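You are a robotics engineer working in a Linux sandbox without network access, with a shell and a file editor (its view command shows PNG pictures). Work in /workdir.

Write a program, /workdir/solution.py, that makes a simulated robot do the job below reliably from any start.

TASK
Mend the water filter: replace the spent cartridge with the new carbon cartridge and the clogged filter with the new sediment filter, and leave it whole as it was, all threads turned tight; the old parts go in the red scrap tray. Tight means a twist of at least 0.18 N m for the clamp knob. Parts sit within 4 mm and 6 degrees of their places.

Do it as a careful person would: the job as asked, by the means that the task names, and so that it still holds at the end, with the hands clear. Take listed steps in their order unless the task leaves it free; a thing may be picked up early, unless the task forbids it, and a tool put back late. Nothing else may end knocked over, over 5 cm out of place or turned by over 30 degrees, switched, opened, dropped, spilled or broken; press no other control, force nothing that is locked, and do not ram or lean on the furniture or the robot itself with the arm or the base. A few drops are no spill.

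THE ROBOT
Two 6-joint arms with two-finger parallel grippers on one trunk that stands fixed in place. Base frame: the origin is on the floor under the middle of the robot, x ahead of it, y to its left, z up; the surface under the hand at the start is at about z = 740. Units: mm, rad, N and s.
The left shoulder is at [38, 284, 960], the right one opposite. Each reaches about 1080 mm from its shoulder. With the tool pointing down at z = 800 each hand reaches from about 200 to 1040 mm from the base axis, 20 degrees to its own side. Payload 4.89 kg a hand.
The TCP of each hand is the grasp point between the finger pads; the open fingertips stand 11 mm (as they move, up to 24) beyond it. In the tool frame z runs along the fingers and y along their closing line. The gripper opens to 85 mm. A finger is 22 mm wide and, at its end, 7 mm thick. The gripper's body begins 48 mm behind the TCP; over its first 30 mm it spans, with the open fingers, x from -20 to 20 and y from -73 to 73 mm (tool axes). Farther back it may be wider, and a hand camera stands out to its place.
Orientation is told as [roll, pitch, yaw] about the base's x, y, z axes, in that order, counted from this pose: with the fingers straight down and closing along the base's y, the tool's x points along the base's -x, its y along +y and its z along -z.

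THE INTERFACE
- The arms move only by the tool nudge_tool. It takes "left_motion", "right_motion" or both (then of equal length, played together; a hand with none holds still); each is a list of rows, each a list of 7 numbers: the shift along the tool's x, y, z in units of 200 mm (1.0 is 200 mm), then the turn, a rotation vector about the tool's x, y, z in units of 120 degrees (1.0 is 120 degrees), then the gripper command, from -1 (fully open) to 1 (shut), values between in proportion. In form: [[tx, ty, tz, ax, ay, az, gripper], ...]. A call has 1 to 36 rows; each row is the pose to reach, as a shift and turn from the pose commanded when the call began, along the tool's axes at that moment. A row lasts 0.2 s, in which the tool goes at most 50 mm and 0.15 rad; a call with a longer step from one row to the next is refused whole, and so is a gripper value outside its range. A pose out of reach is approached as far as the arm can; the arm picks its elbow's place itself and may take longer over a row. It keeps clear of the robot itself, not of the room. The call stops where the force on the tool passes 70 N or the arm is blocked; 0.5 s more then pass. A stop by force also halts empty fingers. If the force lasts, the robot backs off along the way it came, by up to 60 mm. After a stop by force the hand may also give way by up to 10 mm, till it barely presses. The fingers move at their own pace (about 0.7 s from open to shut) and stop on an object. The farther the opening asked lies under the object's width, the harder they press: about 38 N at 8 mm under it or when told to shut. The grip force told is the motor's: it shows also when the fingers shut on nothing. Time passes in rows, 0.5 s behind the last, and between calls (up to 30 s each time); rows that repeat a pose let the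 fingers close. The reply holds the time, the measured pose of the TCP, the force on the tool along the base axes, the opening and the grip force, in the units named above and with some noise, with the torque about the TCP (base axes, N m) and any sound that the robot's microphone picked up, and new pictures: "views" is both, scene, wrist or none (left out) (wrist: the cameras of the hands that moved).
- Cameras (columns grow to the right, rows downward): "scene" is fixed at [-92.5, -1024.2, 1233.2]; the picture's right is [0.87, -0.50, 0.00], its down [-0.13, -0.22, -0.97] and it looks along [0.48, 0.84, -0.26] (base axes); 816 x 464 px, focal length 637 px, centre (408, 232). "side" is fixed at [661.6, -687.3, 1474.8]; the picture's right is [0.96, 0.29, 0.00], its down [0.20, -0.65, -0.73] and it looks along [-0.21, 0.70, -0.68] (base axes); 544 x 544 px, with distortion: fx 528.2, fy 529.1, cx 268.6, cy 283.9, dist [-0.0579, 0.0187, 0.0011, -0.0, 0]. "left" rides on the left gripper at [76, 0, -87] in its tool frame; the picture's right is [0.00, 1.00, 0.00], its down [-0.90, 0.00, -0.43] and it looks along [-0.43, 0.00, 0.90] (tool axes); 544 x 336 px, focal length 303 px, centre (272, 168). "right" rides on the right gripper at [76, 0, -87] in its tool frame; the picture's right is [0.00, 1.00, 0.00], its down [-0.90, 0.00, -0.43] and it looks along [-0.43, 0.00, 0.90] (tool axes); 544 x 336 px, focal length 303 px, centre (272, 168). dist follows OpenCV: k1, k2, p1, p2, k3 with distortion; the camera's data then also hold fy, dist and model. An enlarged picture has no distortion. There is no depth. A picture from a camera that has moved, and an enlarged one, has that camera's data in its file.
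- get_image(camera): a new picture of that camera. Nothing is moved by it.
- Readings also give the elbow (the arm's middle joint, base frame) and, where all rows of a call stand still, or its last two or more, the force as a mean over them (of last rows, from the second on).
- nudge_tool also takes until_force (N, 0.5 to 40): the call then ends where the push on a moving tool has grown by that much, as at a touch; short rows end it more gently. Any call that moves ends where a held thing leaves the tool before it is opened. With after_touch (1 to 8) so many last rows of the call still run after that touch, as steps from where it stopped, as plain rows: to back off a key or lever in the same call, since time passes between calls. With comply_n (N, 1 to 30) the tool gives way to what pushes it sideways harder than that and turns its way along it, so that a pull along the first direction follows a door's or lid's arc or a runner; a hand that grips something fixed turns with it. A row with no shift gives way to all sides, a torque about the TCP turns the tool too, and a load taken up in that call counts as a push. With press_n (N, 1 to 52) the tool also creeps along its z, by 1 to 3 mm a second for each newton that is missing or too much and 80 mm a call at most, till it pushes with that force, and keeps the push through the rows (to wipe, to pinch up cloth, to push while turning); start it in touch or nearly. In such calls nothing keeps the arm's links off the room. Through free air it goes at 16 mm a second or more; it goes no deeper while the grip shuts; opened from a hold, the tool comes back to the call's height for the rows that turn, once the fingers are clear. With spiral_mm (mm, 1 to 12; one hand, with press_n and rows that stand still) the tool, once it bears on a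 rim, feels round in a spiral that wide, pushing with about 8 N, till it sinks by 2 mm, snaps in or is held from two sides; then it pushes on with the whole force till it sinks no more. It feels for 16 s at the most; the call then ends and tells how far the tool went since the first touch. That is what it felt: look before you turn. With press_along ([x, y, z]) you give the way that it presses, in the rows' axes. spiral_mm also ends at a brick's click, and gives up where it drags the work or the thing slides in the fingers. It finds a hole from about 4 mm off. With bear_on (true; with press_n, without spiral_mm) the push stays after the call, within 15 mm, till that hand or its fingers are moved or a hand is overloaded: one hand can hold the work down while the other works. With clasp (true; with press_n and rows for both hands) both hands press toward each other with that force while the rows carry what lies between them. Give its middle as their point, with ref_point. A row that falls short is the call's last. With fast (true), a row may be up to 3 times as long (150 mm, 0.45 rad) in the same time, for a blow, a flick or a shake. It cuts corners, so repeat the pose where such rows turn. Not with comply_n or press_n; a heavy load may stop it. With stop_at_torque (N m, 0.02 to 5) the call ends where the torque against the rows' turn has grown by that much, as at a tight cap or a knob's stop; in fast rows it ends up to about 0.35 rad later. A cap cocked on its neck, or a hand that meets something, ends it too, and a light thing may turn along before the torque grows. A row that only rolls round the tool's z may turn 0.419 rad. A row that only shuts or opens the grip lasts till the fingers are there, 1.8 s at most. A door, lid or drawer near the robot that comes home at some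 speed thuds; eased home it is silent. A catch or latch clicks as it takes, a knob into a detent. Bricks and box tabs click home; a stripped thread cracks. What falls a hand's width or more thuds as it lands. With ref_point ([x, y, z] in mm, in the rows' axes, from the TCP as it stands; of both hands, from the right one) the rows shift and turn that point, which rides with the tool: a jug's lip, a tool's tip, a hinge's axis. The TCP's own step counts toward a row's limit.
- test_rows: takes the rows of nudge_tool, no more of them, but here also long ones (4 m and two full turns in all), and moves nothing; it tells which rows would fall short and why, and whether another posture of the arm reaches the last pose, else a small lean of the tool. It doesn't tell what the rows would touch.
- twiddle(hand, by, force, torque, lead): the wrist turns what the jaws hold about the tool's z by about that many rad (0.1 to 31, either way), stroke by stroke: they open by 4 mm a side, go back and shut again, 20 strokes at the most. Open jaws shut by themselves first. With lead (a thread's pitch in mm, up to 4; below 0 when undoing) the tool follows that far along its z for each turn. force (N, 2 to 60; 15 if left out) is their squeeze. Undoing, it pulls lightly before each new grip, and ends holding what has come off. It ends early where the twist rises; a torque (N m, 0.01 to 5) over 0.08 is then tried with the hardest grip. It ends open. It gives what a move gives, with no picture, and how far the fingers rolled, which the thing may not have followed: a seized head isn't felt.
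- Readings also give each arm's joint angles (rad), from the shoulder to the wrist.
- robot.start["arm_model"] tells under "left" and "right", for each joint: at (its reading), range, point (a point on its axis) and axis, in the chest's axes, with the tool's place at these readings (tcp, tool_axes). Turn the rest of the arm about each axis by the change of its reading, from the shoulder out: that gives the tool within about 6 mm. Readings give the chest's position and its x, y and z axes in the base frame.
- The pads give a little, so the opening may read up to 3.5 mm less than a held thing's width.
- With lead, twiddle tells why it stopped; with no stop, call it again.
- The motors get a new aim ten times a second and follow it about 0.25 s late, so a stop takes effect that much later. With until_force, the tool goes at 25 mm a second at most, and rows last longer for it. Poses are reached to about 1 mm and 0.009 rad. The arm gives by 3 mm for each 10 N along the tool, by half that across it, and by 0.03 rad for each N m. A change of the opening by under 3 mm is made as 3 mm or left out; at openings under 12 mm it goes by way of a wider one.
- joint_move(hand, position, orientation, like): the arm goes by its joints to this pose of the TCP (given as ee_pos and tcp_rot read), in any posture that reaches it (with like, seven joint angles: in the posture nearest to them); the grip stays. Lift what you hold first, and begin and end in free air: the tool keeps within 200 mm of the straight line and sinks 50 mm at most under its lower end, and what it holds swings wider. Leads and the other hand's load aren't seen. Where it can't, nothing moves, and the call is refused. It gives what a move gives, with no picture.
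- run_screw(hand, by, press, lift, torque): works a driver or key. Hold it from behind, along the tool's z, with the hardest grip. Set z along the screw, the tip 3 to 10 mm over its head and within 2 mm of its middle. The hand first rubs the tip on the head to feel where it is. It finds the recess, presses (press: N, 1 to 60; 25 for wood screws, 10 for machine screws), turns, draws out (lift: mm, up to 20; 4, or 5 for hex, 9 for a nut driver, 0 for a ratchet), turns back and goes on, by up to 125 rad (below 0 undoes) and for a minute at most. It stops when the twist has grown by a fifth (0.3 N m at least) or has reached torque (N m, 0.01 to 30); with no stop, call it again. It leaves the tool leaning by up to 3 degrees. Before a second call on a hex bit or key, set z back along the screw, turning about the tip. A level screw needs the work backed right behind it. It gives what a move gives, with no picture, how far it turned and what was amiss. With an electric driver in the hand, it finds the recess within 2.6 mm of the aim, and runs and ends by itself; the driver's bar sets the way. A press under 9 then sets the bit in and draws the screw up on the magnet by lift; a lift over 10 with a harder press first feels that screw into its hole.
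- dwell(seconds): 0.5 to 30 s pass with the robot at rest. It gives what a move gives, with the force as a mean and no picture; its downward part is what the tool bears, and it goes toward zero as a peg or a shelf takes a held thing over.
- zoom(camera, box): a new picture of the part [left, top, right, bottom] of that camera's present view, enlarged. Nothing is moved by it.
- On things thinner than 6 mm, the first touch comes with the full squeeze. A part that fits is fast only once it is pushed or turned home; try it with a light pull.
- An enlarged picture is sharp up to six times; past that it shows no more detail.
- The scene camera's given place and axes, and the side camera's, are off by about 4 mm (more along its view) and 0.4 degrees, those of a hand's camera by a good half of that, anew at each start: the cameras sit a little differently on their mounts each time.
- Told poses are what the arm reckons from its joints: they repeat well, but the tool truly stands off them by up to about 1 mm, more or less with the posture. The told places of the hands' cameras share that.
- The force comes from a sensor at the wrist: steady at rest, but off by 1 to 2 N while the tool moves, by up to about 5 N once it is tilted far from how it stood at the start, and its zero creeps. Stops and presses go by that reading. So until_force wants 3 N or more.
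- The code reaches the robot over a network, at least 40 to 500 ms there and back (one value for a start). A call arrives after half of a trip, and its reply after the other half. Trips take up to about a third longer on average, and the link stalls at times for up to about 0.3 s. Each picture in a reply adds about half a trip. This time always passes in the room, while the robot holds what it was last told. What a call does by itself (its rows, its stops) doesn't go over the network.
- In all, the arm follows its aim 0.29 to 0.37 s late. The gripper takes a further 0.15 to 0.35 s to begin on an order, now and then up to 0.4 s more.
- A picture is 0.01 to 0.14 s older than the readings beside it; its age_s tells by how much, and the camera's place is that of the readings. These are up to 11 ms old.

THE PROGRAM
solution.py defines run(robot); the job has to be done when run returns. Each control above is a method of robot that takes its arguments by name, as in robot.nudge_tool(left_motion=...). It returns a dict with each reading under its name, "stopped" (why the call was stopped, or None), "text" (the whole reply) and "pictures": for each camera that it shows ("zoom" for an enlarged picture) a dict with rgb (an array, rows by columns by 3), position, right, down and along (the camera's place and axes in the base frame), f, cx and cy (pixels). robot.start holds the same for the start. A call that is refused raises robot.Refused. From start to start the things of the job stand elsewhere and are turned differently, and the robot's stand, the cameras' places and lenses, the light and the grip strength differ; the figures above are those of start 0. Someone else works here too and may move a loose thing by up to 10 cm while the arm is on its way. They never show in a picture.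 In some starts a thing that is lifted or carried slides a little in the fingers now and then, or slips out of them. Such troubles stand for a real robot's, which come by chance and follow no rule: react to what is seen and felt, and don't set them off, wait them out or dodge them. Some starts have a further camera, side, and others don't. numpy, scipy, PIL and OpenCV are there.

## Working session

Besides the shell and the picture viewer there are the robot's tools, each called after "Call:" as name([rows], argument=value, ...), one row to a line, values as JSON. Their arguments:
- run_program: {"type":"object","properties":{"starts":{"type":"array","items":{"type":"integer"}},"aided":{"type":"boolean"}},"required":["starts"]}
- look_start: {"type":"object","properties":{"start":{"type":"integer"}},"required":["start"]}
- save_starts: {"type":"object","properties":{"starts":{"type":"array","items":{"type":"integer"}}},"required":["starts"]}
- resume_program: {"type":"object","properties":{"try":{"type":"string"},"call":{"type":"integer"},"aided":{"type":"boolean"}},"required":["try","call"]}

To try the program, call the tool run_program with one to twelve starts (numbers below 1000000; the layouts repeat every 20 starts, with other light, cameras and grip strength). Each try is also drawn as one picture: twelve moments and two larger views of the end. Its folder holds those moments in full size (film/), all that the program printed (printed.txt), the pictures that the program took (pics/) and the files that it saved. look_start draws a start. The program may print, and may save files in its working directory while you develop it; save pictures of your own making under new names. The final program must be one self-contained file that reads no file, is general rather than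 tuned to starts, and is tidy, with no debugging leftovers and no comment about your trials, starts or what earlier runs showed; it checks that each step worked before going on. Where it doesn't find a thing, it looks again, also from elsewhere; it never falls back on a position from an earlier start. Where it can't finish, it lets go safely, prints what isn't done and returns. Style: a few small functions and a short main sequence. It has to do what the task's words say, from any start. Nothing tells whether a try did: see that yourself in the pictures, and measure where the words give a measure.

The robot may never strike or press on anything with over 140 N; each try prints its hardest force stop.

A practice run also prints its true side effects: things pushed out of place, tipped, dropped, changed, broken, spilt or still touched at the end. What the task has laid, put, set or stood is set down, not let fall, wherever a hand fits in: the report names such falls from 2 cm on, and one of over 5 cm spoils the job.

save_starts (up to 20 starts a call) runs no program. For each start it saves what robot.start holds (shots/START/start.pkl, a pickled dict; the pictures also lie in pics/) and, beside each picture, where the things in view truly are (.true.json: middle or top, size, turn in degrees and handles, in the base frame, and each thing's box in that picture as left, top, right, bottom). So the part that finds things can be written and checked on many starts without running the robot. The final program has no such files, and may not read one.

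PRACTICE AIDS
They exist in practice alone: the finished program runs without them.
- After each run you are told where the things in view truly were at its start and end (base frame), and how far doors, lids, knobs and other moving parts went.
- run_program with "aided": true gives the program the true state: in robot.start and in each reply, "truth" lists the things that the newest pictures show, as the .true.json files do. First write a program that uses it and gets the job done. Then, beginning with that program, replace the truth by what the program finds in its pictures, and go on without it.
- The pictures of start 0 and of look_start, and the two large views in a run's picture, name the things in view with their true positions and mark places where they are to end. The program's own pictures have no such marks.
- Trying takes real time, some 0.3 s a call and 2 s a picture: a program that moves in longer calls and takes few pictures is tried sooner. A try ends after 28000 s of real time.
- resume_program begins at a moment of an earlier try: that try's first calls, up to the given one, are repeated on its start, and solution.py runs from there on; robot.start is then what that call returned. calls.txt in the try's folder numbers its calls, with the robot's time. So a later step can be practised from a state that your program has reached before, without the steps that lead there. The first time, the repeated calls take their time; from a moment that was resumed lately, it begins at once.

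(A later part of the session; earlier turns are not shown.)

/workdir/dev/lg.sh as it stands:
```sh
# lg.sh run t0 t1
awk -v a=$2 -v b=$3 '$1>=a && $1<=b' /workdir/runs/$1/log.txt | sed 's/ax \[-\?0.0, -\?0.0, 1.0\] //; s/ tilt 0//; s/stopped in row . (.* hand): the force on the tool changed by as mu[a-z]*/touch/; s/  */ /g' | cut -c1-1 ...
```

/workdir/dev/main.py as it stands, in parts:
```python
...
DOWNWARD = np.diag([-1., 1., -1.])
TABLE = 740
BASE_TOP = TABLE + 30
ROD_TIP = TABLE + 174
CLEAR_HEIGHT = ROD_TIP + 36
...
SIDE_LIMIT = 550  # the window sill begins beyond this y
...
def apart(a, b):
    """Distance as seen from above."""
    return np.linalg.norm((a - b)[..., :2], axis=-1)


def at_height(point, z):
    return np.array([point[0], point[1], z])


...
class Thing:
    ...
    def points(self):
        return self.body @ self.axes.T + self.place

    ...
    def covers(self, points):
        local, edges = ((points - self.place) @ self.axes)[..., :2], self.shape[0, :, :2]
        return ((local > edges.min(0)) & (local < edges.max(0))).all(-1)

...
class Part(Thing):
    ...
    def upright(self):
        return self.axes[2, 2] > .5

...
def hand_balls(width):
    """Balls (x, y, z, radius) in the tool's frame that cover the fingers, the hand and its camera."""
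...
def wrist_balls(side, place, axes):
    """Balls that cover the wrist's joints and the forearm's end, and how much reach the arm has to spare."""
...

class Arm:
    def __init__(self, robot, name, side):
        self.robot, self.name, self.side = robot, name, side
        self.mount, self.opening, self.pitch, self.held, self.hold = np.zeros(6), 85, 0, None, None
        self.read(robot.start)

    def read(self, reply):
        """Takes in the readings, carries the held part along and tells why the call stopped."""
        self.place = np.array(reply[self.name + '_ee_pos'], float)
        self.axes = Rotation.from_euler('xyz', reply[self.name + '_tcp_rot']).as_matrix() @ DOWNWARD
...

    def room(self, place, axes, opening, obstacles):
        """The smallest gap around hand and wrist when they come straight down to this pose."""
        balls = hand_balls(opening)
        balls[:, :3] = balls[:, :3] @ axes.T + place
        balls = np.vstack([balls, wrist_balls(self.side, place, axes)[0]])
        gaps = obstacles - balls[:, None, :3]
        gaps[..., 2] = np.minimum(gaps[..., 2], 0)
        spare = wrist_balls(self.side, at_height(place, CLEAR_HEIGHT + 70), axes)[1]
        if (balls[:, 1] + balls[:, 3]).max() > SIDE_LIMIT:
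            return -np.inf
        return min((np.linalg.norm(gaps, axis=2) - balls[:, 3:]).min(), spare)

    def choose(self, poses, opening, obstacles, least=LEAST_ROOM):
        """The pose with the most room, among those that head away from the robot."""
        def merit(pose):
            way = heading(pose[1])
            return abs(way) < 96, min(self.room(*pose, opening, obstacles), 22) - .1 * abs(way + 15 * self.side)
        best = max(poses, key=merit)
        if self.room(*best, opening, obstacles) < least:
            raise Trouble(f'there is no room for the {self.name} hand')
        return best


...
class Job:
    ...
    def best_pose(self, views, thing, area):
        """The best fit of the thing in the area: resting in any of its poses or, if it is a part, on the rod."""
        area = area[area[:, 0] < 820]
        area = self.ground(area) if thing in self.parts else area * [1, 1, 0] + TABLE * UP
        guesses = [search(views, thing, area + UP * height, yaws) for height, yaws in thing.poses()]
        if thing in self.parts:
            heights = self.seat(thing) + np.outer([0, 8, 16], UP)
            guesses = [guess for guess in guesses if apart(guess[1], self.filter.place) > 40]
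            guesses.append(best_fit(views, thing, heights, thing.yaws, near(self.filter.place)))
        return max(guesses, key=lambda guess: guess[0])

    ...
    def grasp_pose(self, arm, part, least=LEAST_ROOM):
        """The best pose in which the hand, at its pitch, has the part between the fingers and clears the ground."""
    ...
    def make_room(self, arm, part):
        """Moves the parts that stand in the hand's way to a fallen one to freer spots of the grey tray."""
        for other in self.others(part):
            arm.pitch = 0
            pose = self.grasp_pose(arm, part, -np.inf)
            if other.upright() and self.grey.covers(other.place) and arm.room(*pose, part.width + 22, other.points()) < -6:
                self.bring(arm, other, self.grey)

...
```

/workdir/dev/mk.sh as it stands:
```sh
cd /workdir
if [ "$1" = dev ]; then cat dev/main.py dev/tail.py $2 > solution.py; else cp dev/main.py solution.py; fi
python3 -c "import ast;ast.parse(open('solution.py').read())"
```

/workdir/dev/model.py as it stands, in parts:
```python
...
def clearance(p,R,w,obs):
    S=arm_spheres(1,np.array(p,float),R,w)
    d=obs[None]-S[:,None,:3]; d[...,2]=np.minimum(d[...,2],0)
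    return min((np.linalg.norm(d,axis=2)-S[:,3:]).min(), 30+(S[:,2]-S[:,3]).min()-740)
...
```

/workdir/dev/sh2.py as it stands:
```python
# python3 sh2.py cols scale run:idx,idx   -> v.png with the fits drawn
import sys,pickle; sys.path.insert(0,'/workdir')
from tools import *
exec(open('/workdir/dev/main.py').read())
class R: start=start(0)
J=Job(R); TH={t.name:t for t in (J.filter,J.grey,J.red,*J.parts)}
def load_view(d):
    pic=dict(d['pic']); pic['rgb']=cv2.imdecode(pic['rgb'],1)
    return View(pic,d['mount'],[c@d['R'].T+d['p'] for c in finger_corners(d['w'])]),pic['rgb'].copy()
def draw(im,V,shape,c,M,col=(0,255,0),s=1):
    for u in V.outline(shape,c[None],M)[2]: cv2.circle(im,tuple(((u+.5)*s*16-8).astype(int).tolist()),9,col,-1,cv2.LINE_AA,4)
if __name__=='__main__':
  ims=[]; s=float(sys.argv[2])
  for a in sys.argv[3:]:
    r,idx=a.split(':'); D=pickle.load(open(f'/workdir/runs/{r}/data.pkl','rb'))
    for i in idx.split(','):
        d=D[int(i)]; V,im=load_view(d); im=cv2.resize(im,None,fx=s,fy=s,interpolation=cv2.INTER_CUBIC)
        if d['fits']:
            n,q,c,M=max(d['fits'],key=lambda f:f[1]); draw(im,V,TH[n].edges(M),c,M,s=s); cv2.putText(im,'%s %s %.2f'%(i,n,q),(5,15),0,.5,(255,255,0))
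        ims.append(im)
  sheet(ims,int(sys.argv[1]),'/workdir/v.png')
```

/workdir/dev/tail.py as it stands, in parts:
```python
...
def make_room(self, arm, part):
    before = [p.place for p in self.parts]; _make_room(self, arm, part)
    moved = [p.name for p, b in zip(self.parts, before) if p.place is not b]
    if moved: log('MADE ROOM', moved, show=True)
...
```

Call:
run_program(starts=[20,23,25,27,32,35,38,39], aided=true)

```text
start 20: the program ran to its end; ended at 1057 s after 455 calls; force stops 0; side effects: none; picture: runs/040_start20/film.png
truly, at the start (base frame, mm): water filter middle [560.0, -8.0, 827.0], turned -76.0 degrees; carbon cartridge middle [549.0, 224.0, 781.0], turned -80.0 degrees; sediment filter middle [533.0, 313.0, 765.0], turned -80.0 degrees; clear housing middle [553.0, 24.0, 834.0], turned -76.0 degrees; clamp knob middle [553.0, 24.0, 909.0], turned -76.0 degrees; spent cartridge middle [553.0, 24.0, 807.0], turned -76.0 degrees; clogged filter middle [553.0, 24.0, 866.0], turned -76.0 degrees; filter scrap top [490.0, -242.0, 744.0], turned -68.0 degrees; grey tray middle [620.0, 283.0, 747.0], turned -80.0 degrees; red scrap tray middle [490.0, -242.0, 755.0], turned -68.0 degrees
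truly, at the end (base frame, mm): water filter middle [560.0, -8.0, 827.0], turned -76.0 degrees; carbon cartridge middle [552.0, 24.0, 807.0], turned -139.0 degrees; sediment filter middle [551.0, 24.0, 866.0], turned -118.0 degrees; clear housing middle [552.0, 24.0, 834.0], turned -68.0 degrees; clamp knob middle [553.0, 24.0, 909.0], turned 84.0 degrees; spent cartridge middle [477.0, -206.0, 781.0], turned -139.0 degrees; clogged filter middle [502.0, -276.0, 765.0], turned -117.0 degrees; filter scrap top [490.0, -242.0, 744.0], turned -68.0 degrees; red scrap tray middle [490.0, -242.0, 755.0], turned -68.0 degrees
 304.3 TROUBLE TEST DROP clamp knob
 725.9 TROUBLE TEST DROP sediment filter
The filter is mended.

start 23: the program ran to its end; ended at 1172 s after 518 calls; force stops 0; side effects: none; picture: runs/040_start23/film.png
truly, at the start (base frame, mm): water filter middle [576.0, -30.0, 827.0], turned -79.0 degrees; carbon cartridge middle [538.0, 224.0, 781.0], turned -101.0 degrees; sediment filter middle [554.0, 312.0, 765.0], turned -101.0 degrees; clear housing middle [569.0, 2.0, 834.0], turned -79.0 degrees; clamp knob middle [569.0, 2.0, 909.0], turned -79.0 degrees; spent cartridge middle [569.0, 2.0, 807.0], turned -79.0 degrees; clogged filter middle [569.0, 2.0, 866.0], turned -79.0 degrees; filter scrap top [581.0, -267.0, 744.0], turned -75.0 degrees; red scrap tray middle [581.0, -267.0, 755.0], turned -75.0 degrees; grey tray middle [625.0, 253.0, 747.0], turned -101.0 degrees; leaflet middle [878.0, -116.0, 873.0], turned -90.0 degrees
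truly, at the end (base frame, mm): water filter middle [576.0, -30.0, 827.0], turned -79.0 degrees; carbon cartridge middle [569.0, 2.0, 807.0], turned -136.0 degrees; sediment filter middle [569.0, 2.0, 866.0], turned -118.0 degrees; clear housing middle [891.0, 494.0, 769.0], turned -138.0 degrees; clamp knob middle [715.0, 245.0, 759.0], turned -62.0 degrees; spent cartridge middle [570.0, -230.0, 781.0], turned -147.0 degrees; clogged filter middle [588.0, -302.0, 765.0], turned 1.0 degrees; filter scrap top [581.0, -267.0, 744.0], turned -75.0 degrees
 677.8 TROUBLE TEST DROP housing
 772.0 TROUBLE the housing was not found
 869.8 TROUBLE the housing was not found
 965.0 TROUBLE the housing was not found
1051.6 TROUBLE the housing was not found
1148.2 TROUBLE the housing was not found
Not done, because the housing was not found: close filter

start 25: the program ran to its end; ended at 1107 s after 429 calls; force stops 0; side effects: none; picture: runs/040_start25/film.png
truly, at the start (base frame, mm): water filter middle [573.0, -27.0, 827.0], turned -117.0 degrees; carbon cartridge middle [581.0, 185.0, 781.0], turned -86.0 degrees; sediment filter middle [574.0, 275.0, 765.0], turned -86.0 degrees; clear housing middle [588.0, 2.0, 834.0], turned -117.0 degrees; clamp knob middle [588.0, 2.0, 909.0], turned -117.0 degrees; spent cartridge middle [588.0, 2.0, 807.0], turned -117.0 degrees; clogged filter middle [588.0, 2.0, 866.0], turned -117.0 degrees; filter scrap top [680.0, -265.0, 744.0], turned -89.0 degrees; grey tray middle [657.0, 236.0, 747.0], turned -86.0 degrees; red scrap tray middle [680.0, -265.0, 755.0], turned -89.0 degrees
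truly, at the end (base frame, mm): water filter middle [573.0, -27.0, 827.0], turned -117.0 degrees; carbon cartridge middle [587.0, 2.0, 807.0], turned -142.0 degrees; sediment filter middle [587.0, 2.0, 866.0], turned -140.0 degrees; clear housing middle [587.0, 3.0, 834.0], turned -45.0 degrees; clamp knob middle [588.0, 2.0, 909.0], turned -158.0 degrees; spent cartridge middle [677.0, -229.0, 781.0], turned -24.0 degrees; clogged filter middle [679.0, -300.0, 765.0], turned -80.0 degrees; filter scrap top [680.0, -265.0, 744.0], turned -89.0 degrees
 528.4 TROUBLE TEST DROP carbon cartridge
 688.2 TROUBLE TEST DROP housing
The filter is mended.

start 27: the program ran to its end; ended at 822 s after 349 calls; force stops 0; side effects: filter spent was dropped, not set down; picture: runs/040_start27/film.png
truly, at the start (base frame, mm): water filter middle [676.0, -29.0, 827.0], turned -68.0 degrees; carbon cartridge middle [576.0, 188.0, 781.0], turned -99.0 degrees; sediment filter middle [590.0, 277.0, 765.0], turned -99.0 degrees; clear housing middle [664.0, 1.0, 834.0], turned -68.0 degrees; clamp knob middle [664.0, 1.0, 909.0], turned -68.0 degrees; spent cartridge middle [664.0, 1.0, 807.0], turned -68.0 degrees; clogged filter middle [664.0, 1.0, 866.0], turned -68.0 degrees; filter scrap top [598.0, -288.0, 744.0], turned -96.0 degrees; grey tray middle [662.0, 220.0, 747.0], turned -99.0 degrees; red scrap tray middle [598.0, -288.0, 755.0], turned -96.0 degrees
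truly, at the end (base frame, mm): water filter middle [676.0, -29.0, 827.0], turned -66.0 degrees; carbon cartridge middle [576.0, 188.0, 781.0], turned -99.0 degrees; sediment filter middle [590.0, 277.0, 765.0], turned -99.0 degrees; clear housing middle [665.0, 234.0, 808.0], turned -62.0 degrees; clamp knob middle [737.0, 207.0, 755.0], turned 107.0 degrees; spent cartridge middle [870.0, 236.0, 763.0], turned -48.0 degrees; clogged filter middle [591.0, -324.0, 765.0], turned -15.0 degrees; filter scrap top [598.0, -288.0, 744.0], turned -96.0 degrees
 328.6 TROUBLE TEST DROP clamp knob
 561.2 TROUBLE TEST DROP spent cartridge
 641.0 TROUBLE the grip on the spent cartridge failed
 678.5 TROUBLE the grip on the spent cartridge failed
 715.5 TROUBLE the grip on the spent cartridge failed
 762.6 TROUBLE the grip on the spent cartridge failed
 800.5 TROUBLE the grip on the spent cartridge failed
Not done, because the grip on the spent cartridge failed: scrap old parts, fit new parts, close filter

start 32: the program ran to its end; ended at 2674 s after 1628 calls; force stops 0; side effects: none; picture: runs/040_start32/film.png
truly, at the start (base frame, mm): water filter middle [568.0, -52.0, 827.0], turned -107.0 degrees; carbon cartridge middle [529.0, 217.0, 781.0], turned -109.0 degrees; sediment filter middle [559.0, 302.0, 765.0], turned -109.0 degrees; clear housing middle [577.0, -21.0, 834.0], turned -107.0 degrees; clamp knob middle [577.0, -21.0, 909.0], turned -107.0 degrees; spent cartridge middle [577.0, -21.0, 807.0], turned -107.0 degrees; clogged filter middle [577.0, -21.0, 866.0], turned -107.0 degrees; filter scrap top [600.0, -301.0, 744.0], turned -69.0 degrees; red scrap tray middle [600.0, -301.0, 755.0], turned -69.0 degrees; grey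 tray middle [619.0, 233.0, 747.0], turned -109.0 degrees
truly, at the end (base frame, mm): water filter middle [568.0, -52.0, 827.0], turned -107.0 degrees; carbon cartridge middle [578.0, -22.0, 807.0], turned -177.0 degrees; sediment filter middle [576.0, -21.0, 866.0], turned -129.0 degrees; clear housing middle [625.0, 555.0, 769.0], turned 106.0 degrees; clamp knob middle [650.0, 271.0, 755.0], turned -96.0 degrees; spent cartridge middle [585.0, -266.0, 781.0], turned -141.0 degrees; clogged filter middle [610.0, -334.0, 765.0], turned 170.0 degrees; filter scrap top [600.0, -301.0, 744.0], turned -69.0 degrees
 485.3 TROUBLE TEST DROP carbon cartridge
 528.1 TROUBLE TEST DROP housing
 598.6 TROUBLE the housing was not found
 681.4 TROUBLE the housing was not found
 748.8 TROUBLE the housing was not found
 822.9 TROUBLE the housing was not found
 898.1 TROUBLE the housing was not found
 922.6 TROUBLE the housing is not where it was
 999.4 TROUBLE the housing was not found
1078.1 TROUBLE the housing was not found
1156.3 TROUBLE the housing was not found
1232.8 TROUBLE the housing was not found
1302.4 TROUBLE the housing was not found
1325.8 TROUBLE the housing is not where it was
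1397.0 TROUBLE the housing was not found
1470.0 TROUBLE the housing was not found
1551.8 TROUBLE the housing was not found
1626.7 TROUBLE the housing was not found
1692.6 TROUBLE the housing was not found
1718.1 TROUBLE the housing is not where it was
1784.9 TROUBLE the housing was not found
1859.9 TROUBLE the housing was not found
1931.3 TROUBLE the housing was not found
2012.9 TROUBLE the housing was not found
2114.7 TROUBLE the sediment filter is not between the fingers
2137.3 MADE ROOM ['clamp knob', 'sediment filter']
2137.3 TROUBLE there is no room for the left hand
2350.7 TROUBLE there is no room for the left hand
2412.2 MADE ROOM ['clamp knob', 'carbon cartridge', 'sediment filter']
2412.2 TROUBLE there is no room for the left hand
2468.8 MADE ROOM ['clamp knob', 'carbon cartridge', 'sediment filter']
2468.8 TROUBLE there is no room for the left hand
2530.9 MADE ROOM ['clamp knob', 'carbon cartridge', 'sediment filter']
2530.9 TROUBLE there is no room for the left hand
2591.7 MADE ROOM ['clamp knob', 'carbon cartridge', 'sediment filter']
2591.7 TROUBLE there is no room for the left hand
2653.5 MADE ROOM ['clamp knob', 'carbon cartridge', 'sediment filter']
2653.5 TROUBLE there is no room for the left hand
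Not done, because there is no room for the left hand: close filter

start 35: the program ran to its end; ended at 1222 s after 717 calls; force stops 0; side effects: none; picture: runs/040_start35/film.png
truly, at the start (base frame, mm): water filter middle [526.0, 4.0, 827.0], turned -79.0 degrees; carbon cartridge middle [488.0, 222.0, 781.0], turned -83.0 degrees; sediment filter middle [478.0, 311.0, 765.0], turned -83.0 degrees; clear housing middle [519.0, 36.0, 834.0], turned -79.0 degrees; clamp knob middle [519.0, 36.0, 909.0], turned -79.0 degrees; spent cartridge middle [519.0, 36.0, 807.0], turned -79.0 degrees; clogged filter middle [519.0, 36.0, 866.0], turned -79.0 degrees; filter scrap top [544.0, -224.0, 744.0], turned -102.0 degrees; red scrap tray middle [544.0, -224.0, 755.0], turned -102.0 degrees; leaflet middle [801.0, -81.0, 873.0], turned -77.0 degrees; grey tray middle [563.0, 276.0, 747.0], turned -83.0 degrees
truly, at the end (base frame, mm): water filter middle [526.0, 4.0, 827.0], turned -79.0 degrees; carbon cartridge middle [520.0, 36.0, 807.0], turned -58.0 degrees; sediment filter middle [518.0, 36.0, 866.0], turned -46.0 degrees; clear housing middle [566.0, 414.0, 777.0], turned 26.0 degrees; clamp knob middle [495.0, 225.0, 755.0], turned -95.0 degrees; spent cartridge middle [551.0, -189.0, 781.0], turned -45.0 degrees; clogged filter middle [534.0, -260.0, 765.0], turned -22.0 degrees; filter scrap top [544.0, -224.0, 744.0], turned -102.0 degrees
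 387.4    stop right stopped in row 2 (right hand): the held thing left the tool; the comma [518.7, 34.3, 917.3] [0.1, 0.1, -0.6]
 387.4 TROUBLE the clogged filter slipped out of the fingers
 631.6 TROUBLE TEST DROP housing
 677.6 TROUBLE TEST DROP clamp knob
 707.8 TROUBLE something is in the way of the fingers at the clamp knob
 746.6 TROUBLE the clamp knob is stuck
 982.3 MADE ROOM ['clamp knob', 'carbon cartridge', 'sediment filter']
 982.3 TROUBLE there is no room for the left hand
1036.0 MADE ROOM ['clamp knob', 'carbon cartridge', 'sediment filter']
1036.0 TROUBLE there is no room for the left hand
1090.6 MADE ROOM ['clamp knob', 'carbon cartridge', 'sediment filter']
1090.6 TROUBLE there is no room for the left hand
1148.6 MADE ROOM ['clamp knob', 'carbon cartridge', 'sediment filter']
1148.6 TROUBLE there is no room for the left hand
1203.3 MADE ROOM ['clamp knob', 'carbon cartridge', 'sediment filter']
1203.3 TROUBLE there is no room for the left hand
Not done, because there is no room for the left hand: close filter

start 38: the program ran to its end; ended at 1028 s after 407 calls; force stops 0; side effects: none; picture: runs/040_start38/film.png
truly, at the start (base frame, mm): water filter middle [646.0, -24.0, 827.0], turned -22.0 degrees; carbon cartridge middle [585.0, 145.0, 781.0], turned -93.0 degrees; sediment filter middle [589.0, 235.0, 765.0], turned -93.0 degrees; clear housing middle [616.0, -12.0, 834.0], turned -22.0 degrees; clamp knob middle [616.0, -12.0, 909.0], turned -22.0 degrees; spent cartridge middle [616.0, -12.0, 807.0], turned -22.0 degrees; clogged filter middle [616.0, -12.0, 866.0], turned -22.0 degrees; filter scrap top [579.0, -236.0, 744.0], turned -98.0 degrees; grey tray middle [667.0, 187.0, 747.0], turned -93.0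 degrees; red scrap tray middle [579.0, -236.0, 755.0], turned -98.0 degrees
truly, at the end (base frame, mm): water filter middle [644.0, -24.0, 827.0], turned -24.0 degrees; carbon cartridge middle [613.0, -10.0, 807.0], turned -143.0 degrees; sediment filter middle [613.0, -10.0, 866.0], turned -116.0 degrees; clear housing middle [614.0, -10.0, 834.0], turned -16.0 degrees; clamp knob middle [614.0, -11.0, 909.0], turned -38.0 degrees; spent cartridge middle [578.0, -197.0, 781.0], turned 22.0 degrees; clogged filter middle [570.0, -268.0, 765.0], turned 22.0 degrees; filter scrap top [579.0, -236.0, 744.0], turned -98.0 degrees
 621.4 TROUBLE TEST DROP housing
 766.6 TROUBLE TEST DROP clamp knob
The filter is mended.

start 39: the program ran to its end; ended at 642 s after 315 calls; force stops 0; side effects: none; picture: runs/040_start39/film.png
truly, at the start (base frame, mm): water filter middle [628.0, -44.0, 827.0], turned -66.0 degrees; carbon cartridge middle [587.0, 227.0, 781.0], turned -100.0 degrees; sediment filter middle [603.0, 316.0, 765.0], turned -100.0 degrees; clear housing middle [615.0, -15.0, 834.0], turned -66.0 degrees; clamp knob middle [615.0, -15.0, 909.0], turned -66.0 degrees; spent cartridge middle [615.0, -15.0, 807.0], turned -66.0 degrees; clogged filter middle [615.0, -15.0, 866.0], turned -66.0 degrees; filter scrap top [669.0, -310.0, 744.0], turned -57.0 degrees; red scrap tray middle [669.0, -310.0, 755.0], turned -57.0 degrees
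truly, at the end (base frame, mm): water filter middle [628.0, -44.0, 827.0], turned -66.0 degrees; carbon cartridge middle [587.0, 227.0, 781.0], turned -100.0 degrees; sediment filter middle [603.0, 316.0, 765.0], turned -100.0 degrees; clear housing middle [670.0, 230.0, 808.0], turned -67.0 degrees; clamp knob middle [749.0, 248.0, 755.0], turned -72.0 degrees; spent cartridge middle [473.0, 292.0, 763.0], turned -159.0 degrees; clogged filter middle [688.0, -341.0, 765.0], turned -111.0 degrees; filter scrap top [669.0, -310.0, 744.0], turned -57.0 degrees
 429.6 TROUBLE TEST DROP spent cartridge
 499.1 TROUBLE the grip on the spent cartridge failed
 532.0 TROUBLE the grip on the spent cartridge failed
 561.3 TROUBLE something is in the way of the fingers at the spent cartridge
 588.7 TROUBLE something is in the way of the fingers at the spent cartridge
 623.9 TROUBLE something is in the way of the fingers at the spent cartridge
Not done, because something is in the way of the fingers at the spent cartridge: scrap old parts, fit new parts, close filter
```

```bash
cd /workdir; for r in 27 39; do grep -B4 "found spent" runs/040_start$r/log.txt | grep "q 0.[3-9]" | cut -c1-90; done; sh dev/lg.sh 040_start35 630 750 | grep "found\|pose\|stop\|TROUBLE\|took" | cut -c1-130
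```

```text
 629.0   #64 spent cartridge q 0.46 [232.23, 99.72, 763.0] ax [1.0, -0.03, 0.0] yaw -2 err
 666.8   #70 spent cartridge q 0.46 [231.58, -61.34, 763.0] ax [1.0, -0.02, 0.0] yaw -1 er
 703.4   #76 spent cartridge q 0.45 [231.47, -172.66, 763.0] ax [1.0, -0.05, 0.0] yaw -3 e
 750.6   #85 spent cartridge q 0.48 [232.45, -37.05, 763.0] ax [1.0, 0.04, 0.0] yaw 2 err 
 787.6   #91 spent cartridge q 0.46 [231.45, -159.68, 763.0] ax [1.0, -0.03, 0.0] yaw -2 e
 488.4   #60 spent cartridge q 0.52 [235.37, -38.28, 763.0] ax [1.0, -0.01, 0.0] yaw -1 er
 520.5   #66 spent cartridge q 0.49 [234.94, -145.3, 763.0] ax [1.0, -0.03, 0.0] yaw -2 er
 552.9   #72 spent cartridge q 0.44 [234.27, -190.02, 763.0] ax [1.0, 0.01, 0.0] yaw 1 err
 581.9   #78 spent cartridge q 0.47 [234.62, -233.17, 763.0] ax [1.0, -0.03, 0.0] yaw -2 e
 617.4   #87 spent cartridge q 0.47 [234.31, -226.97, 763.0] ax [1.0, -0.03, 0.0] yaw -2 e
 631.6 TROUBLE TEST DROP housing
 649.3 found housing [566.08, 481.43, 769.0] [-0.04, 1.0, 0.0] err [2.5, 3.5, -8.0] tilt 98
 649.3 pose [568.54, 417.47, 769.0] heading 92.2 room -inf
 649.3 pose [637.8, 286.01, 771.0] heading -33.46 room 26.7
 654.2 pose [638.08, 285.32, 771.0] heading -13.52 room 35.91
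 671.0 took clamp knob [637.9, 284.9, 770.8] w 30.8 F [-0.4, -0.3, 0.0]
 677.6 TROUBLE TEST DROP clamp knob
 696.7 found clamp knob [671.99, 327.25, 744.0] [-0.0, 0.0, -1.0] err [1.0, 1.2, -5.5] tilt 157
 696.7 pose [671.99, 327.25, 771.0] heading -4.26 room 6.19
 696.7 pose [671.99, 327.25, 771.0] heading -4.26 room 6.19
 696.7 pose [671.99, 327.25, 771.0] heading -4.26 room 6.19
 696.7 pose [671.99, 327.25, 771.0] heading -4.26 room 6.19
 696.7 pose [671.99, 327.25, 771.0] heading -4.26 room 6.19
 696.7 pose [671.99, 327.25, 771.0] heading -4.26 room 6.19
 701.8 pose [674.29, 325.84, 771.0] heading -6.06 room 4.67
 707.8 stop left touch [674.5, 326.1, 774.1] [-0.2, -0.7, 1.3]
 707.8 TROUBLE something is in the way of the fingers at the clamp knob
 728.9 found clamp knob [672.05, 327.12, 744.0] [-0.0, -0.0, -1.0] err [1.0, 1.1, -5.5] tilt 157
 728.9 pose [672.05, 327.12, 771.0] heading -22.1 room 1.59
 728.9 pose [672.05, 327.12, 771.0] heading -22.1 room 1.59
 728.9 pose [672.05, 327.12, 771.0] heading -22.1 room 1.59
 728.9 pose [672.05, 327.12, 771.0] heading -22.1 room 1.59
 728.9 pose [672.05, 327.12, 771.0] heading -22.1 room 1.59
 728.9 pose [672.05, 327.12, 771.0] heading -22.1 room 1.59
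 734.3 pose [672.05, 327.12, 771.0] heading -22.1 room 1.59
 739.4 stop left touch [671.8, 327.1, 773.9] [-0.2, -1.2, 1.4]
 744.7 took clamp knob [674.6, 329.8, 776.5] w 30.8 F [1.5, 11.6, 26.3]
 746.6 TROUBLE the clamp knob is stuck
```

```bash
cd /workdir/dev && python3 sh2.py 3 .8 040_start27:63,64 040_start39:60
```

```text
(no output)
```

View /workdir/v.png

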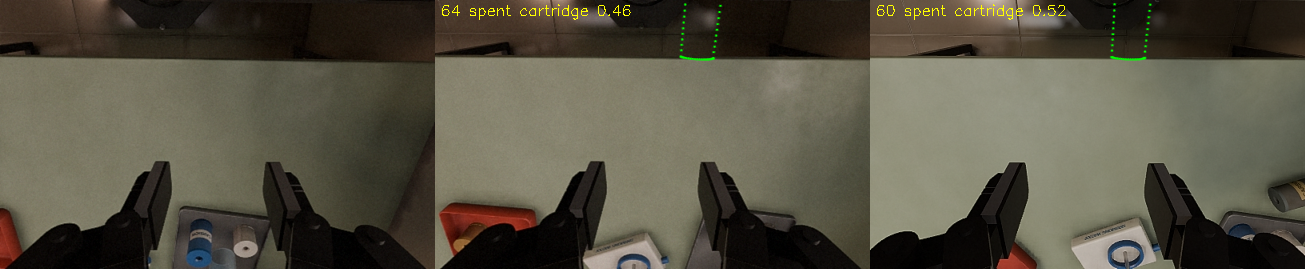

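```bash
cd /workdir && python3 - <<'E'
s=open('dev/main.py').read()
def rep(a,b):
    global s
    assert s.count(a)==1,a
    s=s.replace(a,b)
a=s.index('    def room(self, place, axes, opening, obstacles):'); b=s.index('    def choose(')
s=s[:a]+'''    def balls(self, place, axes, opening):
        hand = hand_balls(opening)
        hand[:, :3] = hand[:, :3] @ axes.T + place
        return np.vstack([hand, wrist_balls(self.side, place, axes)[0]])

    def room(self, place, axes, opening, obstacles):
        """How much the arm has to spare at this pose, around the hand and in its reach."""
        balls = self.balls(place, axes, opening)
        if (balls[:, 1] + balls[:, 3]).max() > SIDE_LIMIT:
            return -np.inf
        return min(clearance(balls, obstacles), wrist_balls(self.side, at_height(place, CLEAR_HEIGHT + 70), axes)[1])

'''+s[b:]
rep('''class Arm:
''','''def clearance(balls, obstacles):
    """The smallest gap around the balls when they come straight down to their places."""
    gaps = obstacles - balls[:, None, :3]
    gaps[..., 2] = np.minimum(gaps[..., 2], 0)
    return (np.linalg.norm(gaps, axis=2) - balls[:, 3:]).min()


class Arm:
''')
rep('''            pose = self.grasp_pose(arm, part, -np.inf)
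            if other.upright() and self.grey.covers(other.place) and arm.room(*pose, part.width + 22, other.points()) < -6:
''','''            balls = arm.balls(*self.grasp_pose(arm, part, -np.inf), part.width + 22)
            if other.upright() and self.grey.covers(other.place) and clearance(balls, other.points()) < -6:
''')
rep('''        area = area[area[:, 0] < 820]
''','''        area = area[(area[:, 0] > TABLE_FRONT) & (area[:, 0] < TABLE_BACK)]
''')
rep('''TABLE = 740
''','''TABLE, TABLE_FRONT, TABLE_BACK = 740, 250, 820  # its height, and from where to where in x it is searched
''')
open('dev/main.py','w').write(s)
t=open('dev/tail.py').read()
t=t.replace("if p.place is not b]","if apart(p.place, b) > 3]")
open('dev/tail.py','w').write(t)
E
sh dev/mk.sh dev
```

```text
(no output)
```

Call:
run_program(starts=[146,147,148,149,150,151,152,153,154,155,156,157])

```text
start 146: the program ran to its end; ended at 882 s after 315 calls; force stops 0; side effects: none; picture: runs/041_start146/film.png
truly, at the start (base frame, mm): water filter middle [704.0, -26.0, 827.0], turned -119.0 degrees; carbon cartridge middle [560.0, 204.0, 781.0], turned -78.0 degrees; sediment filter middle [541.0, 292.0, 765.0], turned -78.0 degrees; clear housing middle [720.0, 3.0, 834.0], turned -119.0 degrees; clamp knob middle [720.0, 3.0, 909.0], turned -119.0 degrees; spent cartridge middle [720.0, 3.0, 807.0], turned -119.0 degrees; clogged filter middle [720.0, 3.0, 866.0], turned -119.0 degrees; filter scrap top [687.0, -269.0, 744.0], turned -55.0 degrees; red scrap tray middle [687.0, -269.0, 755.0], turned -55.0 degrees; grey tray middle [629.0, 265.0, 747.0], turned -78.0 degrees
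truly, at the end (base frame, mm): water filter middle [703.0, -25.0, 827.0], turned -118.0 degrees; carbon cartridge middle [719.0, 4.0, 807.0], turned -156.0 degrees; sediment filter middle [718.0, 5.0, 866.0], turned -141.0 degrees; clear housing middle [719.0, 4.0, 834.0], turned -115.0 degrees; clamp knob middle [719.0, 3.0, 909.0], turned -158.0 degrees; spent cartridge middle [666.0, -239.0, 781.0], turned -126.0 degrees; clogged filter middle [708.0, -299.0, 765.0], turned 177.0 degrees; filter scrap top [687.0, -269.0, 744.0], turned -55.0 degrees
The filter is mended.

start 147: the program ran to its end; ended at 811 s after 326 calls; force stops 0; side effects: none; picture: runs/041_start147/film.png
truly, at the start (base frame, mm): water filter middle [676.0, -29.0, 827.0], turned -68.0 degrees; carbon cartridge middle [576.0, 188.0, 781.0], turned -99.0 degrees; sediment filter middle [590.0, 277.0, 765.0], turned -99.0 degrees; clear housing middle [664.0, 1.0, 834.0], turned -68.0 degrees; clamp knob middle [664.0, 1.0, 909.0], turned -68.0 degrees; spent cartridge middle [664.0, 1.0, 807.0], turned -68.0 degrees; clogged filter middle [664.0, 1.0, 866.0], turned -68.0 degrees; filter scrap top [598.0, -288.0, 744.0], turned -96.0 degrees; red scrap tray middle [598.0, -288.0, 755.0], turned -96.0 degrees; grey tray middle [662.0, 220.0, 747.0], turned -99.0 degrees
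truly, at the end (base frame, mm): water filter middle [675.0, -28.0, 827.0], turned -67.0 degrees; carbon cartridge middle [662.0, 2.0, 807.0], turned -140.0 degrees; sediment filter middle [662.0, 3.0, 866.0], turned -129.0 degrees; clear housing middle [662.0, 2.0, 834.0], turned -56.0 degrees; clamp knob middle [663.0, 2.0, 909.0], turned -96.0 degrees; spent cartridge middle [601.0, -254.0, 781.0], turned -23.0 degrees; clogged filter middle [593.0, -325.0, 765.0], turned -17.0 degrees; filter scrap top [598.0, -288.0, 744.0], turned -96.0 degrees
The filter is mended.

start 148: the program ran to its end; ended at 866 s after 327 calls; force stops 0; side effects: none; picture: runs/041_start148/film.png
truly, at the start (base frame, mm): water filter middle [469.0, 3.0, 827.0], turned -67.0 degrees; carbon cartridge middle [490.0, 236.0, 781.0], turned -101.0 degrees; sediment filter middle [506.0, 325.0, 765.0], turned -101.0 degrees; clear housing middle [457.0, 33.0, 834.0], turned -67.0 degrees; clamp knob middle [457.0, 33.0, 909.0], turned -67.0 degrees; spent cartridge middle [457.0, 33.0, 807.0], turned -67.0 degrees; clogged filter middle [457.0, 33.0, 866.0], turned -67.0 degrees; filter scrap top [584.0, -243.0, 744.0], turned -54.0 degrees; grey tray middle [577.0, 266.0, 747.0], turned -101.0 degrees; red scrap tray middle [584.0, -243.0, 755.0], turned -54.0 degrees
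truly, at the end (base frame, mm): water filter middle [469.0, 3.0, 827.0], turned -67.0 degrees; carbon cartridge middle [457.0, 33.0, 807.0], turned -136.0 degrees; sediment filter middle [457.0, 33.0, 866.0], turned -141.0 degrees; clear housing middle [457.0, 33.0, 834.0], turned -67.0 degrees; clamp knob middle [457.0, 33.0, 909.0], turned -97.0 degrees; spent cartridge middle [561.0, -213.0, 781.0], turned -106.0 degrees; clogged filter middle [604.0, -274.0, 765.0], turned -105.0 degrees; filter scrap top [584.0, -243.0, 744.0], turned -54.0 degrees
The filter is mended.

start 149: the program ran to its end; ended at 889 s after 352 calls; force stops 0; side effects: none; picture: runs/041_start149/film.png
truly, at the start (base frame, mm): water filter middle [502.0, -16.0, 827.0], turned -100.0 degrees; carbon cartridge middle [493.0, 207.0, 781.0], turned -79.0 degrees; sediment filter middle [477.0, 295.0, 765.0], turned -79.0 degrees; clear housing middle [508.0, 16.0, 834.0], turned -100.0 degrees; clamp knob middle [508.0, 16.0, 909.0], turned -100.0 degrees; spent cartridge middle [508.0, 16.0, 807.0], turned -100.0 degrees; clogged filter middle [508.0, 16.0, 866.0], turned -100.0 degrees; filter scrap top [553.0, -251.0, 744.0], turned -101.0 degrees; red scrap tray middle [553.0, -251.0, 755.0], turned -101.0 degrees; grey tray middle [564.0, 266.0, 747.0], turned -79.0 degrees; leaflet middle [807.0, -94.0, 873.0], turned -95.0 degrees
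truly, at the end (base frame, mm): water filter middle [502.0, -16.0, 827.0], turned -100.0 degrees; carbon cartridge middle [506.0, 16.0, 807.0], turned -142.0 degrees; sediment filter middle [507.0, 17.0, 866.0], turned -25.0 degrees; clear housing middle [507.0, 16.0, 834.0], turned -91.0 degrees; clamp knob middle [508.0, 16.0, 909.0], turned -96.0 degrees; spent cartridge middle [559.0, -215.0, 781.0], turned -39.0 degrees; clogged filter middle [545.0, -287.0, 765.0], turned -91.0 degrees; filter scrap top [553.0, -251.0, 744.0], turned -101.0 degrees; red scrap tray middle [553.0, -251.0, 755.0], turned -101.0 degrees
 526.4 TROUBLE the sediment filter is not between the fingers
The filter is mended.

start 150: the program ran to its end; ended at 899 s after 307 calls; force stops 0; side effects: none; picture: runs/041_start150/film.png
truly, at the start (base frame, mm): water filter middle [695.0, -44.0, 827.0], turned -128.0 degrees; carbon cartridge middle [586.0, 172.0, 781.0], turned -101.0 degrees; sediment filter middle [602.0, 260.0, 765.0], turned -101.0 degrees; clear housing middle [715.0, -18.0, 834.0], turned -128.0 degrees; clamp knob middle [715.0, -18.0, 909.0], turned -128.0 degrees; spent cartridge middle [715.0, -18.0, 807.0], turned -128.0 degrees; clogged filter middle [715.0, -18.0, 866.0], turned -128.0 degrees; filter scrap top [627.0, -281.0, 744.0], turned -90.0 degrees; red scrap tray middle [627.0, -281.0, 755.0], turned -90.0 degrees; grey tray middle [673.0, 201.0, 747.0], turned -101.0 degrees
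truly, at the end (base frame, mm): water filter middle [695.0, -44.0, 827.0], turned -128.0 degrees; carbon cartridge middle [714.0, -17.0, 807.0], turned -162.0 degrees; sediment filter middle [715.0, -19.0, 866.0], turned -87.0 degrees; clear housing middle [715.0, -19.0, 834.0], turned -60.0 degrees; clamp knob middle [715.0, -18.0, 909.0], turned -157.0 degrees; spent cartridge middle [625.0, -246.0, 781.0], turned -37.0 degrees; clogged filter middle [625.0, -317.0, 765.0], turned -80.0 degrees; filter scrap top [627.0, -281.0, 744.0], turned -90.0 degrees
The filter is mended.

start 151: the program ran to its end; ended at 906 s after 321 calls; force stops 0; side effects: none; picture: runs/041_start151/film.png
truly, at the start (base frame, mm): water filter middle [591.0, -24.0, 827.0], turned -66.0 degrees; carbon cartridge middle [520.0, 185.0, 781.0], turned -90.0 degrees; sediment filter middle [520.0, 275.0, 765.0], turned -90.0 degrees; clear housing middle [578.0, 5.0, 834.0], turned -66.0 degrees; clamp knob middle [578.0, 5.0, 909.0], turned -66.0 degrees; spent cartridge middle [578.0, 5.0, 807.0], turned -66.0 degrees; clogged filter middle [578.0, 5.0, 866.0], turned -66.0 degrees; filter scrap top [632.0, -308.0, 744.0], turned -115.0 degrees; red scrap tray middle [632.0, -308.0, 755.0], turned -115.0 degrees; grey tray middle [600.0, 230.0, 747.0], turned -90.0 degrees
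truly, at the end (base frame, mm): water filter middle [591.0, -24.0, 827.0], turned -66.0 degrees; carbon cartridge middle [577.0, 5.0, 807.0], turned -137.0 degrees; sediment filter middle [577.0, 5.0, 866.0], turned -134.0 degrees; clear housing middle [578.0, 6.0, 834.0], turned -56.0 degrees; clamp knob middle [578.0, 5.0, 909.0], turned -94.0 degrees; spent cartridge middle [646.0, -276.0, 781.0], turned -38.0 degrees; clogged filter middle [616.0, -341.0, 765.0], turned -38.0 degrees; filter scrap top [632.0, -308.0, 744.0], turned -115.0 degrees
The filter is mended.

start 152: the program ran to its end; ended at 824 s after 319 calls; force stops 0; side effects: none; picture: runs/041_start152/film.png
truly, at the start (base frame, mm): water filter middle [568.0, -52.0, 827.0], turned -107.0 degrees; carbon cartridge middle [529.0, 217.0, 781.0], turned -109.0 degrees; sediment filter middle [559.0, 302.0, 765.0], turned -109.0 degrees; clear housing middle [577.0, -21.0, 834.0], turned -107.0 degrees; clamp knob middle [577.0, -21.0, 909.0], turned -107.0 degrees; spent cartridge middle [577.0, -21.0, 807.0], turned -107.0 degrees; clogged filter middle [577.0, -21.0, 866.0], turned -107.0 degrees; filter scrap top [600.0, -301.0, 744.0], turned -69.0 degrees; red scrap tray middle [600.0, -301.0, 755.0], turned -69.0 degrees; grey tray middle [619.0, 233.0, 747.0], turned -109.0 degrees
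truly, at the end (base frame, mm): water filter middle [568.0, -52.0, 827.0], turned -107.0 degrees; carbon cartridge middle [577.0, -21.0, 807.0], turned -135.0 degrees; sediment filter middle [577.0, -20.0, 866.0], turned -130.0 degrees; clear housing middle [577.0, -20.0, 834.0], turned -106.0 degrees; clamp knob middle [577.0, -21.0, 909.0], turned -156.0 degrees; spent cartridge middle [585.0, -265.0, 781.0], turned -138.0 degrees; clogged filter middle [610.0, -334.0, 765.0], turned 169.0 degrees; filter scrap top [600.0, -301.0, 744.0], turned -69.0 degrees
The filter is mended.

start 153: the program ran to its end; ended at 812 s after 318 calls; force stops 0; side effects: none; picture: runs/041_start153/film.png
truly, at the start (base frame, mm): water filter middle [693.0, 19.0, 827.0], turned -62.0 degrees; carbon cartridge middle [563.0, 207.0, 781.0], turned -91.0 degrees; sediment filter middle [565.0, 297.0, 765.0], turned -91.0 degrees; clear housing middle [678.0, 48.0, 834.0], turned -62.0 degrees; clamp knob middle [678.0, 48.0, 909.0], turned -62.0 degrees; spent cartridge middle [678.0, 48.0, 807.0], turned -62.0 degrees; clogged filter middle [678.0, 48.0, 866.0], turned -62.0 degrees; filter scrap top [653.0, -263.0, 744.0], turned -100.0 degrees; red scrap tray middle [653.0, -263.0, 755.0], turned -100.0 degrees; grey tray middle [644.0, 250.0, 747.0], turned -91.0 degrees
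truly, at the end (base frame, mm): water filter middle [693.0, 19.0, 827.0], turned -62.0 degrees; carbon cartridge middle [678.0, 47.0, 807.0], turned -54.0 degrees; sediment filter middle [678.0, 47.0, 866.0], turned -76.0 degrees; clear housing middle [678.0, 48.0, 834.0], turned -56.0 degrees; clamp knob middle [678.0, 48.0, 909.0], turned -97.0 degrees; spent cartridge middle [659.0, -226.0, 781.0], turned -18.0 degrees; clogged filter middle [646.0, -297.0, 765.0], turned -18.0 degrees; filter scrap top [653.0, -263.0, 744.0], turned -100.0 degrees
The filter is mended.

start 154: the program ran to its end; ended at 948 s after 334 calls; force stops 0; side effects: none; picture: runs/041_start154/film.png
truly, at the start (base frame, mm): water filter middle [702.0, -20.0, 827.0], turned -136.0 degrees; carbon cartridge middle [549.0, 215.0, 781.0], turned -84.0 degrees; sediment filter middle [539.0, 304.0, 765.0], turned -84.0 degrees; clear housing middle [725.0, 2.0, 834.0], turned -136.0 degrees; clamp knob middle [725.0, 2.0, 909.0], turned -136.0 degrees; spent cartridge middle [725.0, 2.0, 807.0], turned -136.0 degrees; clogged filter middle [725.0, 2.0, 866.0], turned -136.0 degrees; filter scrap top [641.0, -261.0, 744.0], turned -94.0 degrees; grey tray middle [624.0, 268.0, 747.0], turned -84.0 degrees; red scrap tray middle [641.0, -261.0, 755.0], turned -94.0 degrees
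truly, at the end (base frame, mm): water filter middle [702.0, -20.0, 827.0], turned -136.0 degrees; carbon cartridge middle [724.0, 4.0, 807.0], turned -168.0 degrees; sediment filter middle [724.0, 2.0, 866.0], turned -110.0 degrees; clear housing middle [724.0, 3.0, 834.0], turned -137.0 degrees; clamp knob middle [725.0, 3.0, 909.0], turned -169.0 degrees; spent cartridge middle [641.0, -226.0, 781.0], turned -42.0 degrees; clogged filter middle [635.0, -297.0, 765.0], turned -93.0 degrees; filter scrap top [641.0, -261.0, 744.0], turned -94.0 degrees
The filter is mended.

start 155: the program ran to its end; ended at 892 s after 370 calls; force stops 0; side effects: none; picture: runs/041_start155/film.png
truly, at the start (base frame, mm): water filter middle [526.0, 4.0, 827.0], turned -79.0 degrees; carbon cartridge middle [488.0, 222.0, 781.0], turned -83.0 degrees; sediment filter middle [478.0, 311.0, 765.0], turned -83.0 degrees; clear housing middle [519.0, 36.0, 834.0], turned -79.0 degrees; clamp knob middle [519.0, 36.0, 909.0], turned -79.0 degrees; spent cartridge middle [519.0, 36.0, 807.0], turned -79.0 degrees; clogged filter middle [519.0, 36.0, 866.0], turned -79.0 degrees; filter scrap top [544.0, -224.0, 744.0], turned -102.0 degrees; red scrap tray middle [544.0, -224.0, 755.0], turned -102.0 degrees; grey tray middle [563.0, 276.0, 747.0], turned -83.0 degrees
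truly, at the end (base frame, mm): water filter middle [525.0, 4.0, 827.0], turned -78.0 degrees; carbon cartridge middle [519.0, 35.0, 807.0], turned -140.0 degrees; sediment filter middle [518.0, 35.0, 866.0], turned -35.0 degrees; clear housing middle [519.0, 35.0, 834.0], turned -65.0 degrees; clamp knob middle [519.0, 36.0, 909.0], turned -97.0 degrees; spent cartridge middle [551.0, -187.0, 781.0], turned -41.0 degrees; clogged filter middle [535.0, -258.0, 765.0], turned -24.0 degrees; filter scrap top [544.0, -224.0, 744.0], turned -102.0 degrees
The filter is mended.

start 156: the program ran to its end; ended at 816 s after 316 calls; force stops 0; side effects: none; picture: runs/041_start156/film.png
truly, at the start (base frame, mm): water filter middle [587.0, 26.0, 827.0], turned -119.0 degrees; carbon cartridge middle [544.0, 253.0, 781.0], turned -101.0 degrees; sediment filter middle [561.0, 342.0, 765.0], turned -101.0 degrees; clear housing middle [602.0, 55.0, 834.0], turned -119.0 degrees; clamp knob middle [602.0, 55.0, 909.0], turned -119.0 degrees; spent cartridge middle [602.0, 55.0, 807.0], turned -119.0 degrees; clogged filter middle [602.0, 55.0, 866.0], turned -119.0 degrees; filter scrap top [602.0, -243.0, 744.0], turned -117.0 degrees; red scrap tray middle [602.0, -243.0, 755.0], turned -117.0 degrees
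truly, at the end (base frame, mm): water filter middle [587.0, 27.0, 827.0], turned -118.0 degrees; carbon cartridge middle [603.0, 54.0, 807.0], turned -142.0 degrees; sediment filter middle [603.0, 55.0, 866.0], turned -137.0 degrees; clear housing middle [602.0, 55.0, 834.0], turned -117.0 degrees; clamp knob middle [602.0, 55.0, 909.0], turned -157.0 degrees; spent cartridge middle [617.0, -209.0, 781.0], turned -50.0 degrees; clogged filter middle [585.0, -274.0, 765.0], turned -107.0 degrees; filter scrap top [602.0, -243.0, 744.0], turned -117.0 degrees
The filter is mended.

start 157: the program ran to its end; ended at 955 s after 330 calls; force stops 0; side effects: none; picture: runs/041_start157/film.png
truly, at the start (base frame, mm): water filter middle [757.0, 35.0, 827.0], turned -120.0 degrees; carbon cartridge middle [609.0, 266.0, 781.0], turned -92.0 degrees; sediment filter middle [612.0, 356.0, 765.0], turned -92.0 degrees; clear housing middle [774.0, 63.0, 834.0], turned -120.0 degrees; clamp knob middle [774.0, 63.0, 909.0], turned -120.0 degrees; spent cartridge middle [774.0, 63.0, 807.0], turned -120.0 degrees; clogged filter middle [774.0, 63.0, 866.0], turned -120.0 degrees; filter scrap top [678.0, -245.0, 744.0], turned -99.0 degrees; red scrap tray middle [678.0, -245.0, 755.0], turned -99.0 degrees; grey tray middle [691.0, 308.0, 747.0], turned -92.0 degrees
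truly, at the end (base frame, mm): water filter middle [757.0, 35.0, 827.0], turned -120.0 degrees; carbon cartridge middle [774.0, 63.0, 807.0], turned -153.0 degrees; sediment filter middle [773.0, 64.0, 866.0], turned -155.0 degrees; clear housing middle [773.0, 64.0, 834.0], turned -120.0 degrees; clamp knob middle [774.0, 63.0, 909.0], turned -158.0 degrees; spent cartridge middle [686.0, -208.0, 781.0], turned -39.0 degrees; clogged filter middle [672.0, -280.0, 765.0], turned -83.0 degrees; filter scrap top [678.0, -245.0, 744.0], turned -99.0 degrees
The filter is mended.
```

```bash
cd /workdir; for d in runs/038_* runs/041_*; do grep ' tight' $d/log.txt | sed 's/.*, \([0-9.]*\)\] \[.*/\1/' | tr '\n' ' '; done; echo; sh dev/lg.sh 041_start149 510 552 | grep "sediment" | cut -c1-90;  sh dev/lg.sh 038_start135 495 535 | grep "sediment" | cut -c1-90; sh dev/lg.sh 038_start145 680 720 | grep "knob" | cut -c1-90
```

```text
0.37 0.39 0.31 0.42 0.28 0.29 0.52 0.47 0.44 0.44 0.35 0.39 0.44 0.27 0.33 0.33 0.33 0.26 0.39 0.33 0.39 0.26 0.27 
 516.4 #50 sediment filter q 0.65 [477.42, 294.22, 786.0] yaw 6 
 526.4 #51 sediment filter q 0.05 [480.03, 295.77, 786.0] yaw 7 
 526.4 TROUBLE the sediment filter is not between the fingers
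 543.7 #54 sediment filter q 0.74 [520.79, 206.12, 786.0] yaw 3 
 543.7 #54 sediment filter q 0.6 [538.39, 197.74, 767.0] ax [0.94, -0.34, 0.0] yaw -20 
 543.7 #54 sediment filter q 0.13 [505.99, 16.8, 887.0] yaw 0 
 549.3 #56 sediment filter q 0.78 [520.71, 206.69, 786.0] yaw 8 
 549.3 #56 sediment filter q 0.39 [536.34, 193.53, 767.0] ax [0.77, -0.64, 0.0] yaw -39 
 549.3 #56 sediment filter q 0.19 [505.78, 16.6, 887.0] yaw 0 
 549.3 found sediment filter [520.71, 206.69, 786.0] [0.0, 0.0, 1.0] 
 501.5 #50 sediment filter q 0.75 [478.51, 310.28, 786.0] yaw 5 
 510.4 #51 sediment filter q 0.02 [480.82, 312.15, 786.0] yaw 4 
 510.4 TROUBLE the sediment filter is not between the fingers
 526.9 #54 sediment filter q 0.79 [507.53, 231.94, 786.0] yaw 2 
 526.9 #54 sediment filter q 0.5 [522.59, 249.97, 767.0] ax [0.36, 0.93, 0.0] yaw 69 
 526.9 #54 sediment filter q 0.2 [519.29, 36.59, 887.0] yaw 0 
 532.0 #56 sediment filter q 0.83 [508.37, 231.97, 786.0] yaw 5 
 532.0 #56 sediment filter q 0.32 [529.38, 224.6, 767.0] ax [0.73, -0.69, 0.0] yaw -43 
 532.0 #56 sediment filter q 0.29 [519.17, 36.34, 887.0] yaw -3 
 532.0 found sediment filter [508.37, 231.97, 786.0] [0.0, 0.0, 1.0] 
 685.0 #62 clamp knob q 0.82 [732.77, 242.58, 767.04] yaw -12 
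 695.1 #63 clamp knob q 0.03 [729.75, 240.5, 767.04] yaw -11 
 695.1 TROUBLE the clamp knob is not between the fingers
 714.1 #66 clamp knob q 0.81 [675.74, 273.56, 767.0] yaw 43 
 714.1 #66 clamp knob q 0.56 [673.64, 280.34, 759.5] ax [-0.31, 0.95, 0.0] yaw 108 
 714.1 #66 clamp knob q 0.0 [586.53, 1.43, 921.0] yaw 36 
```

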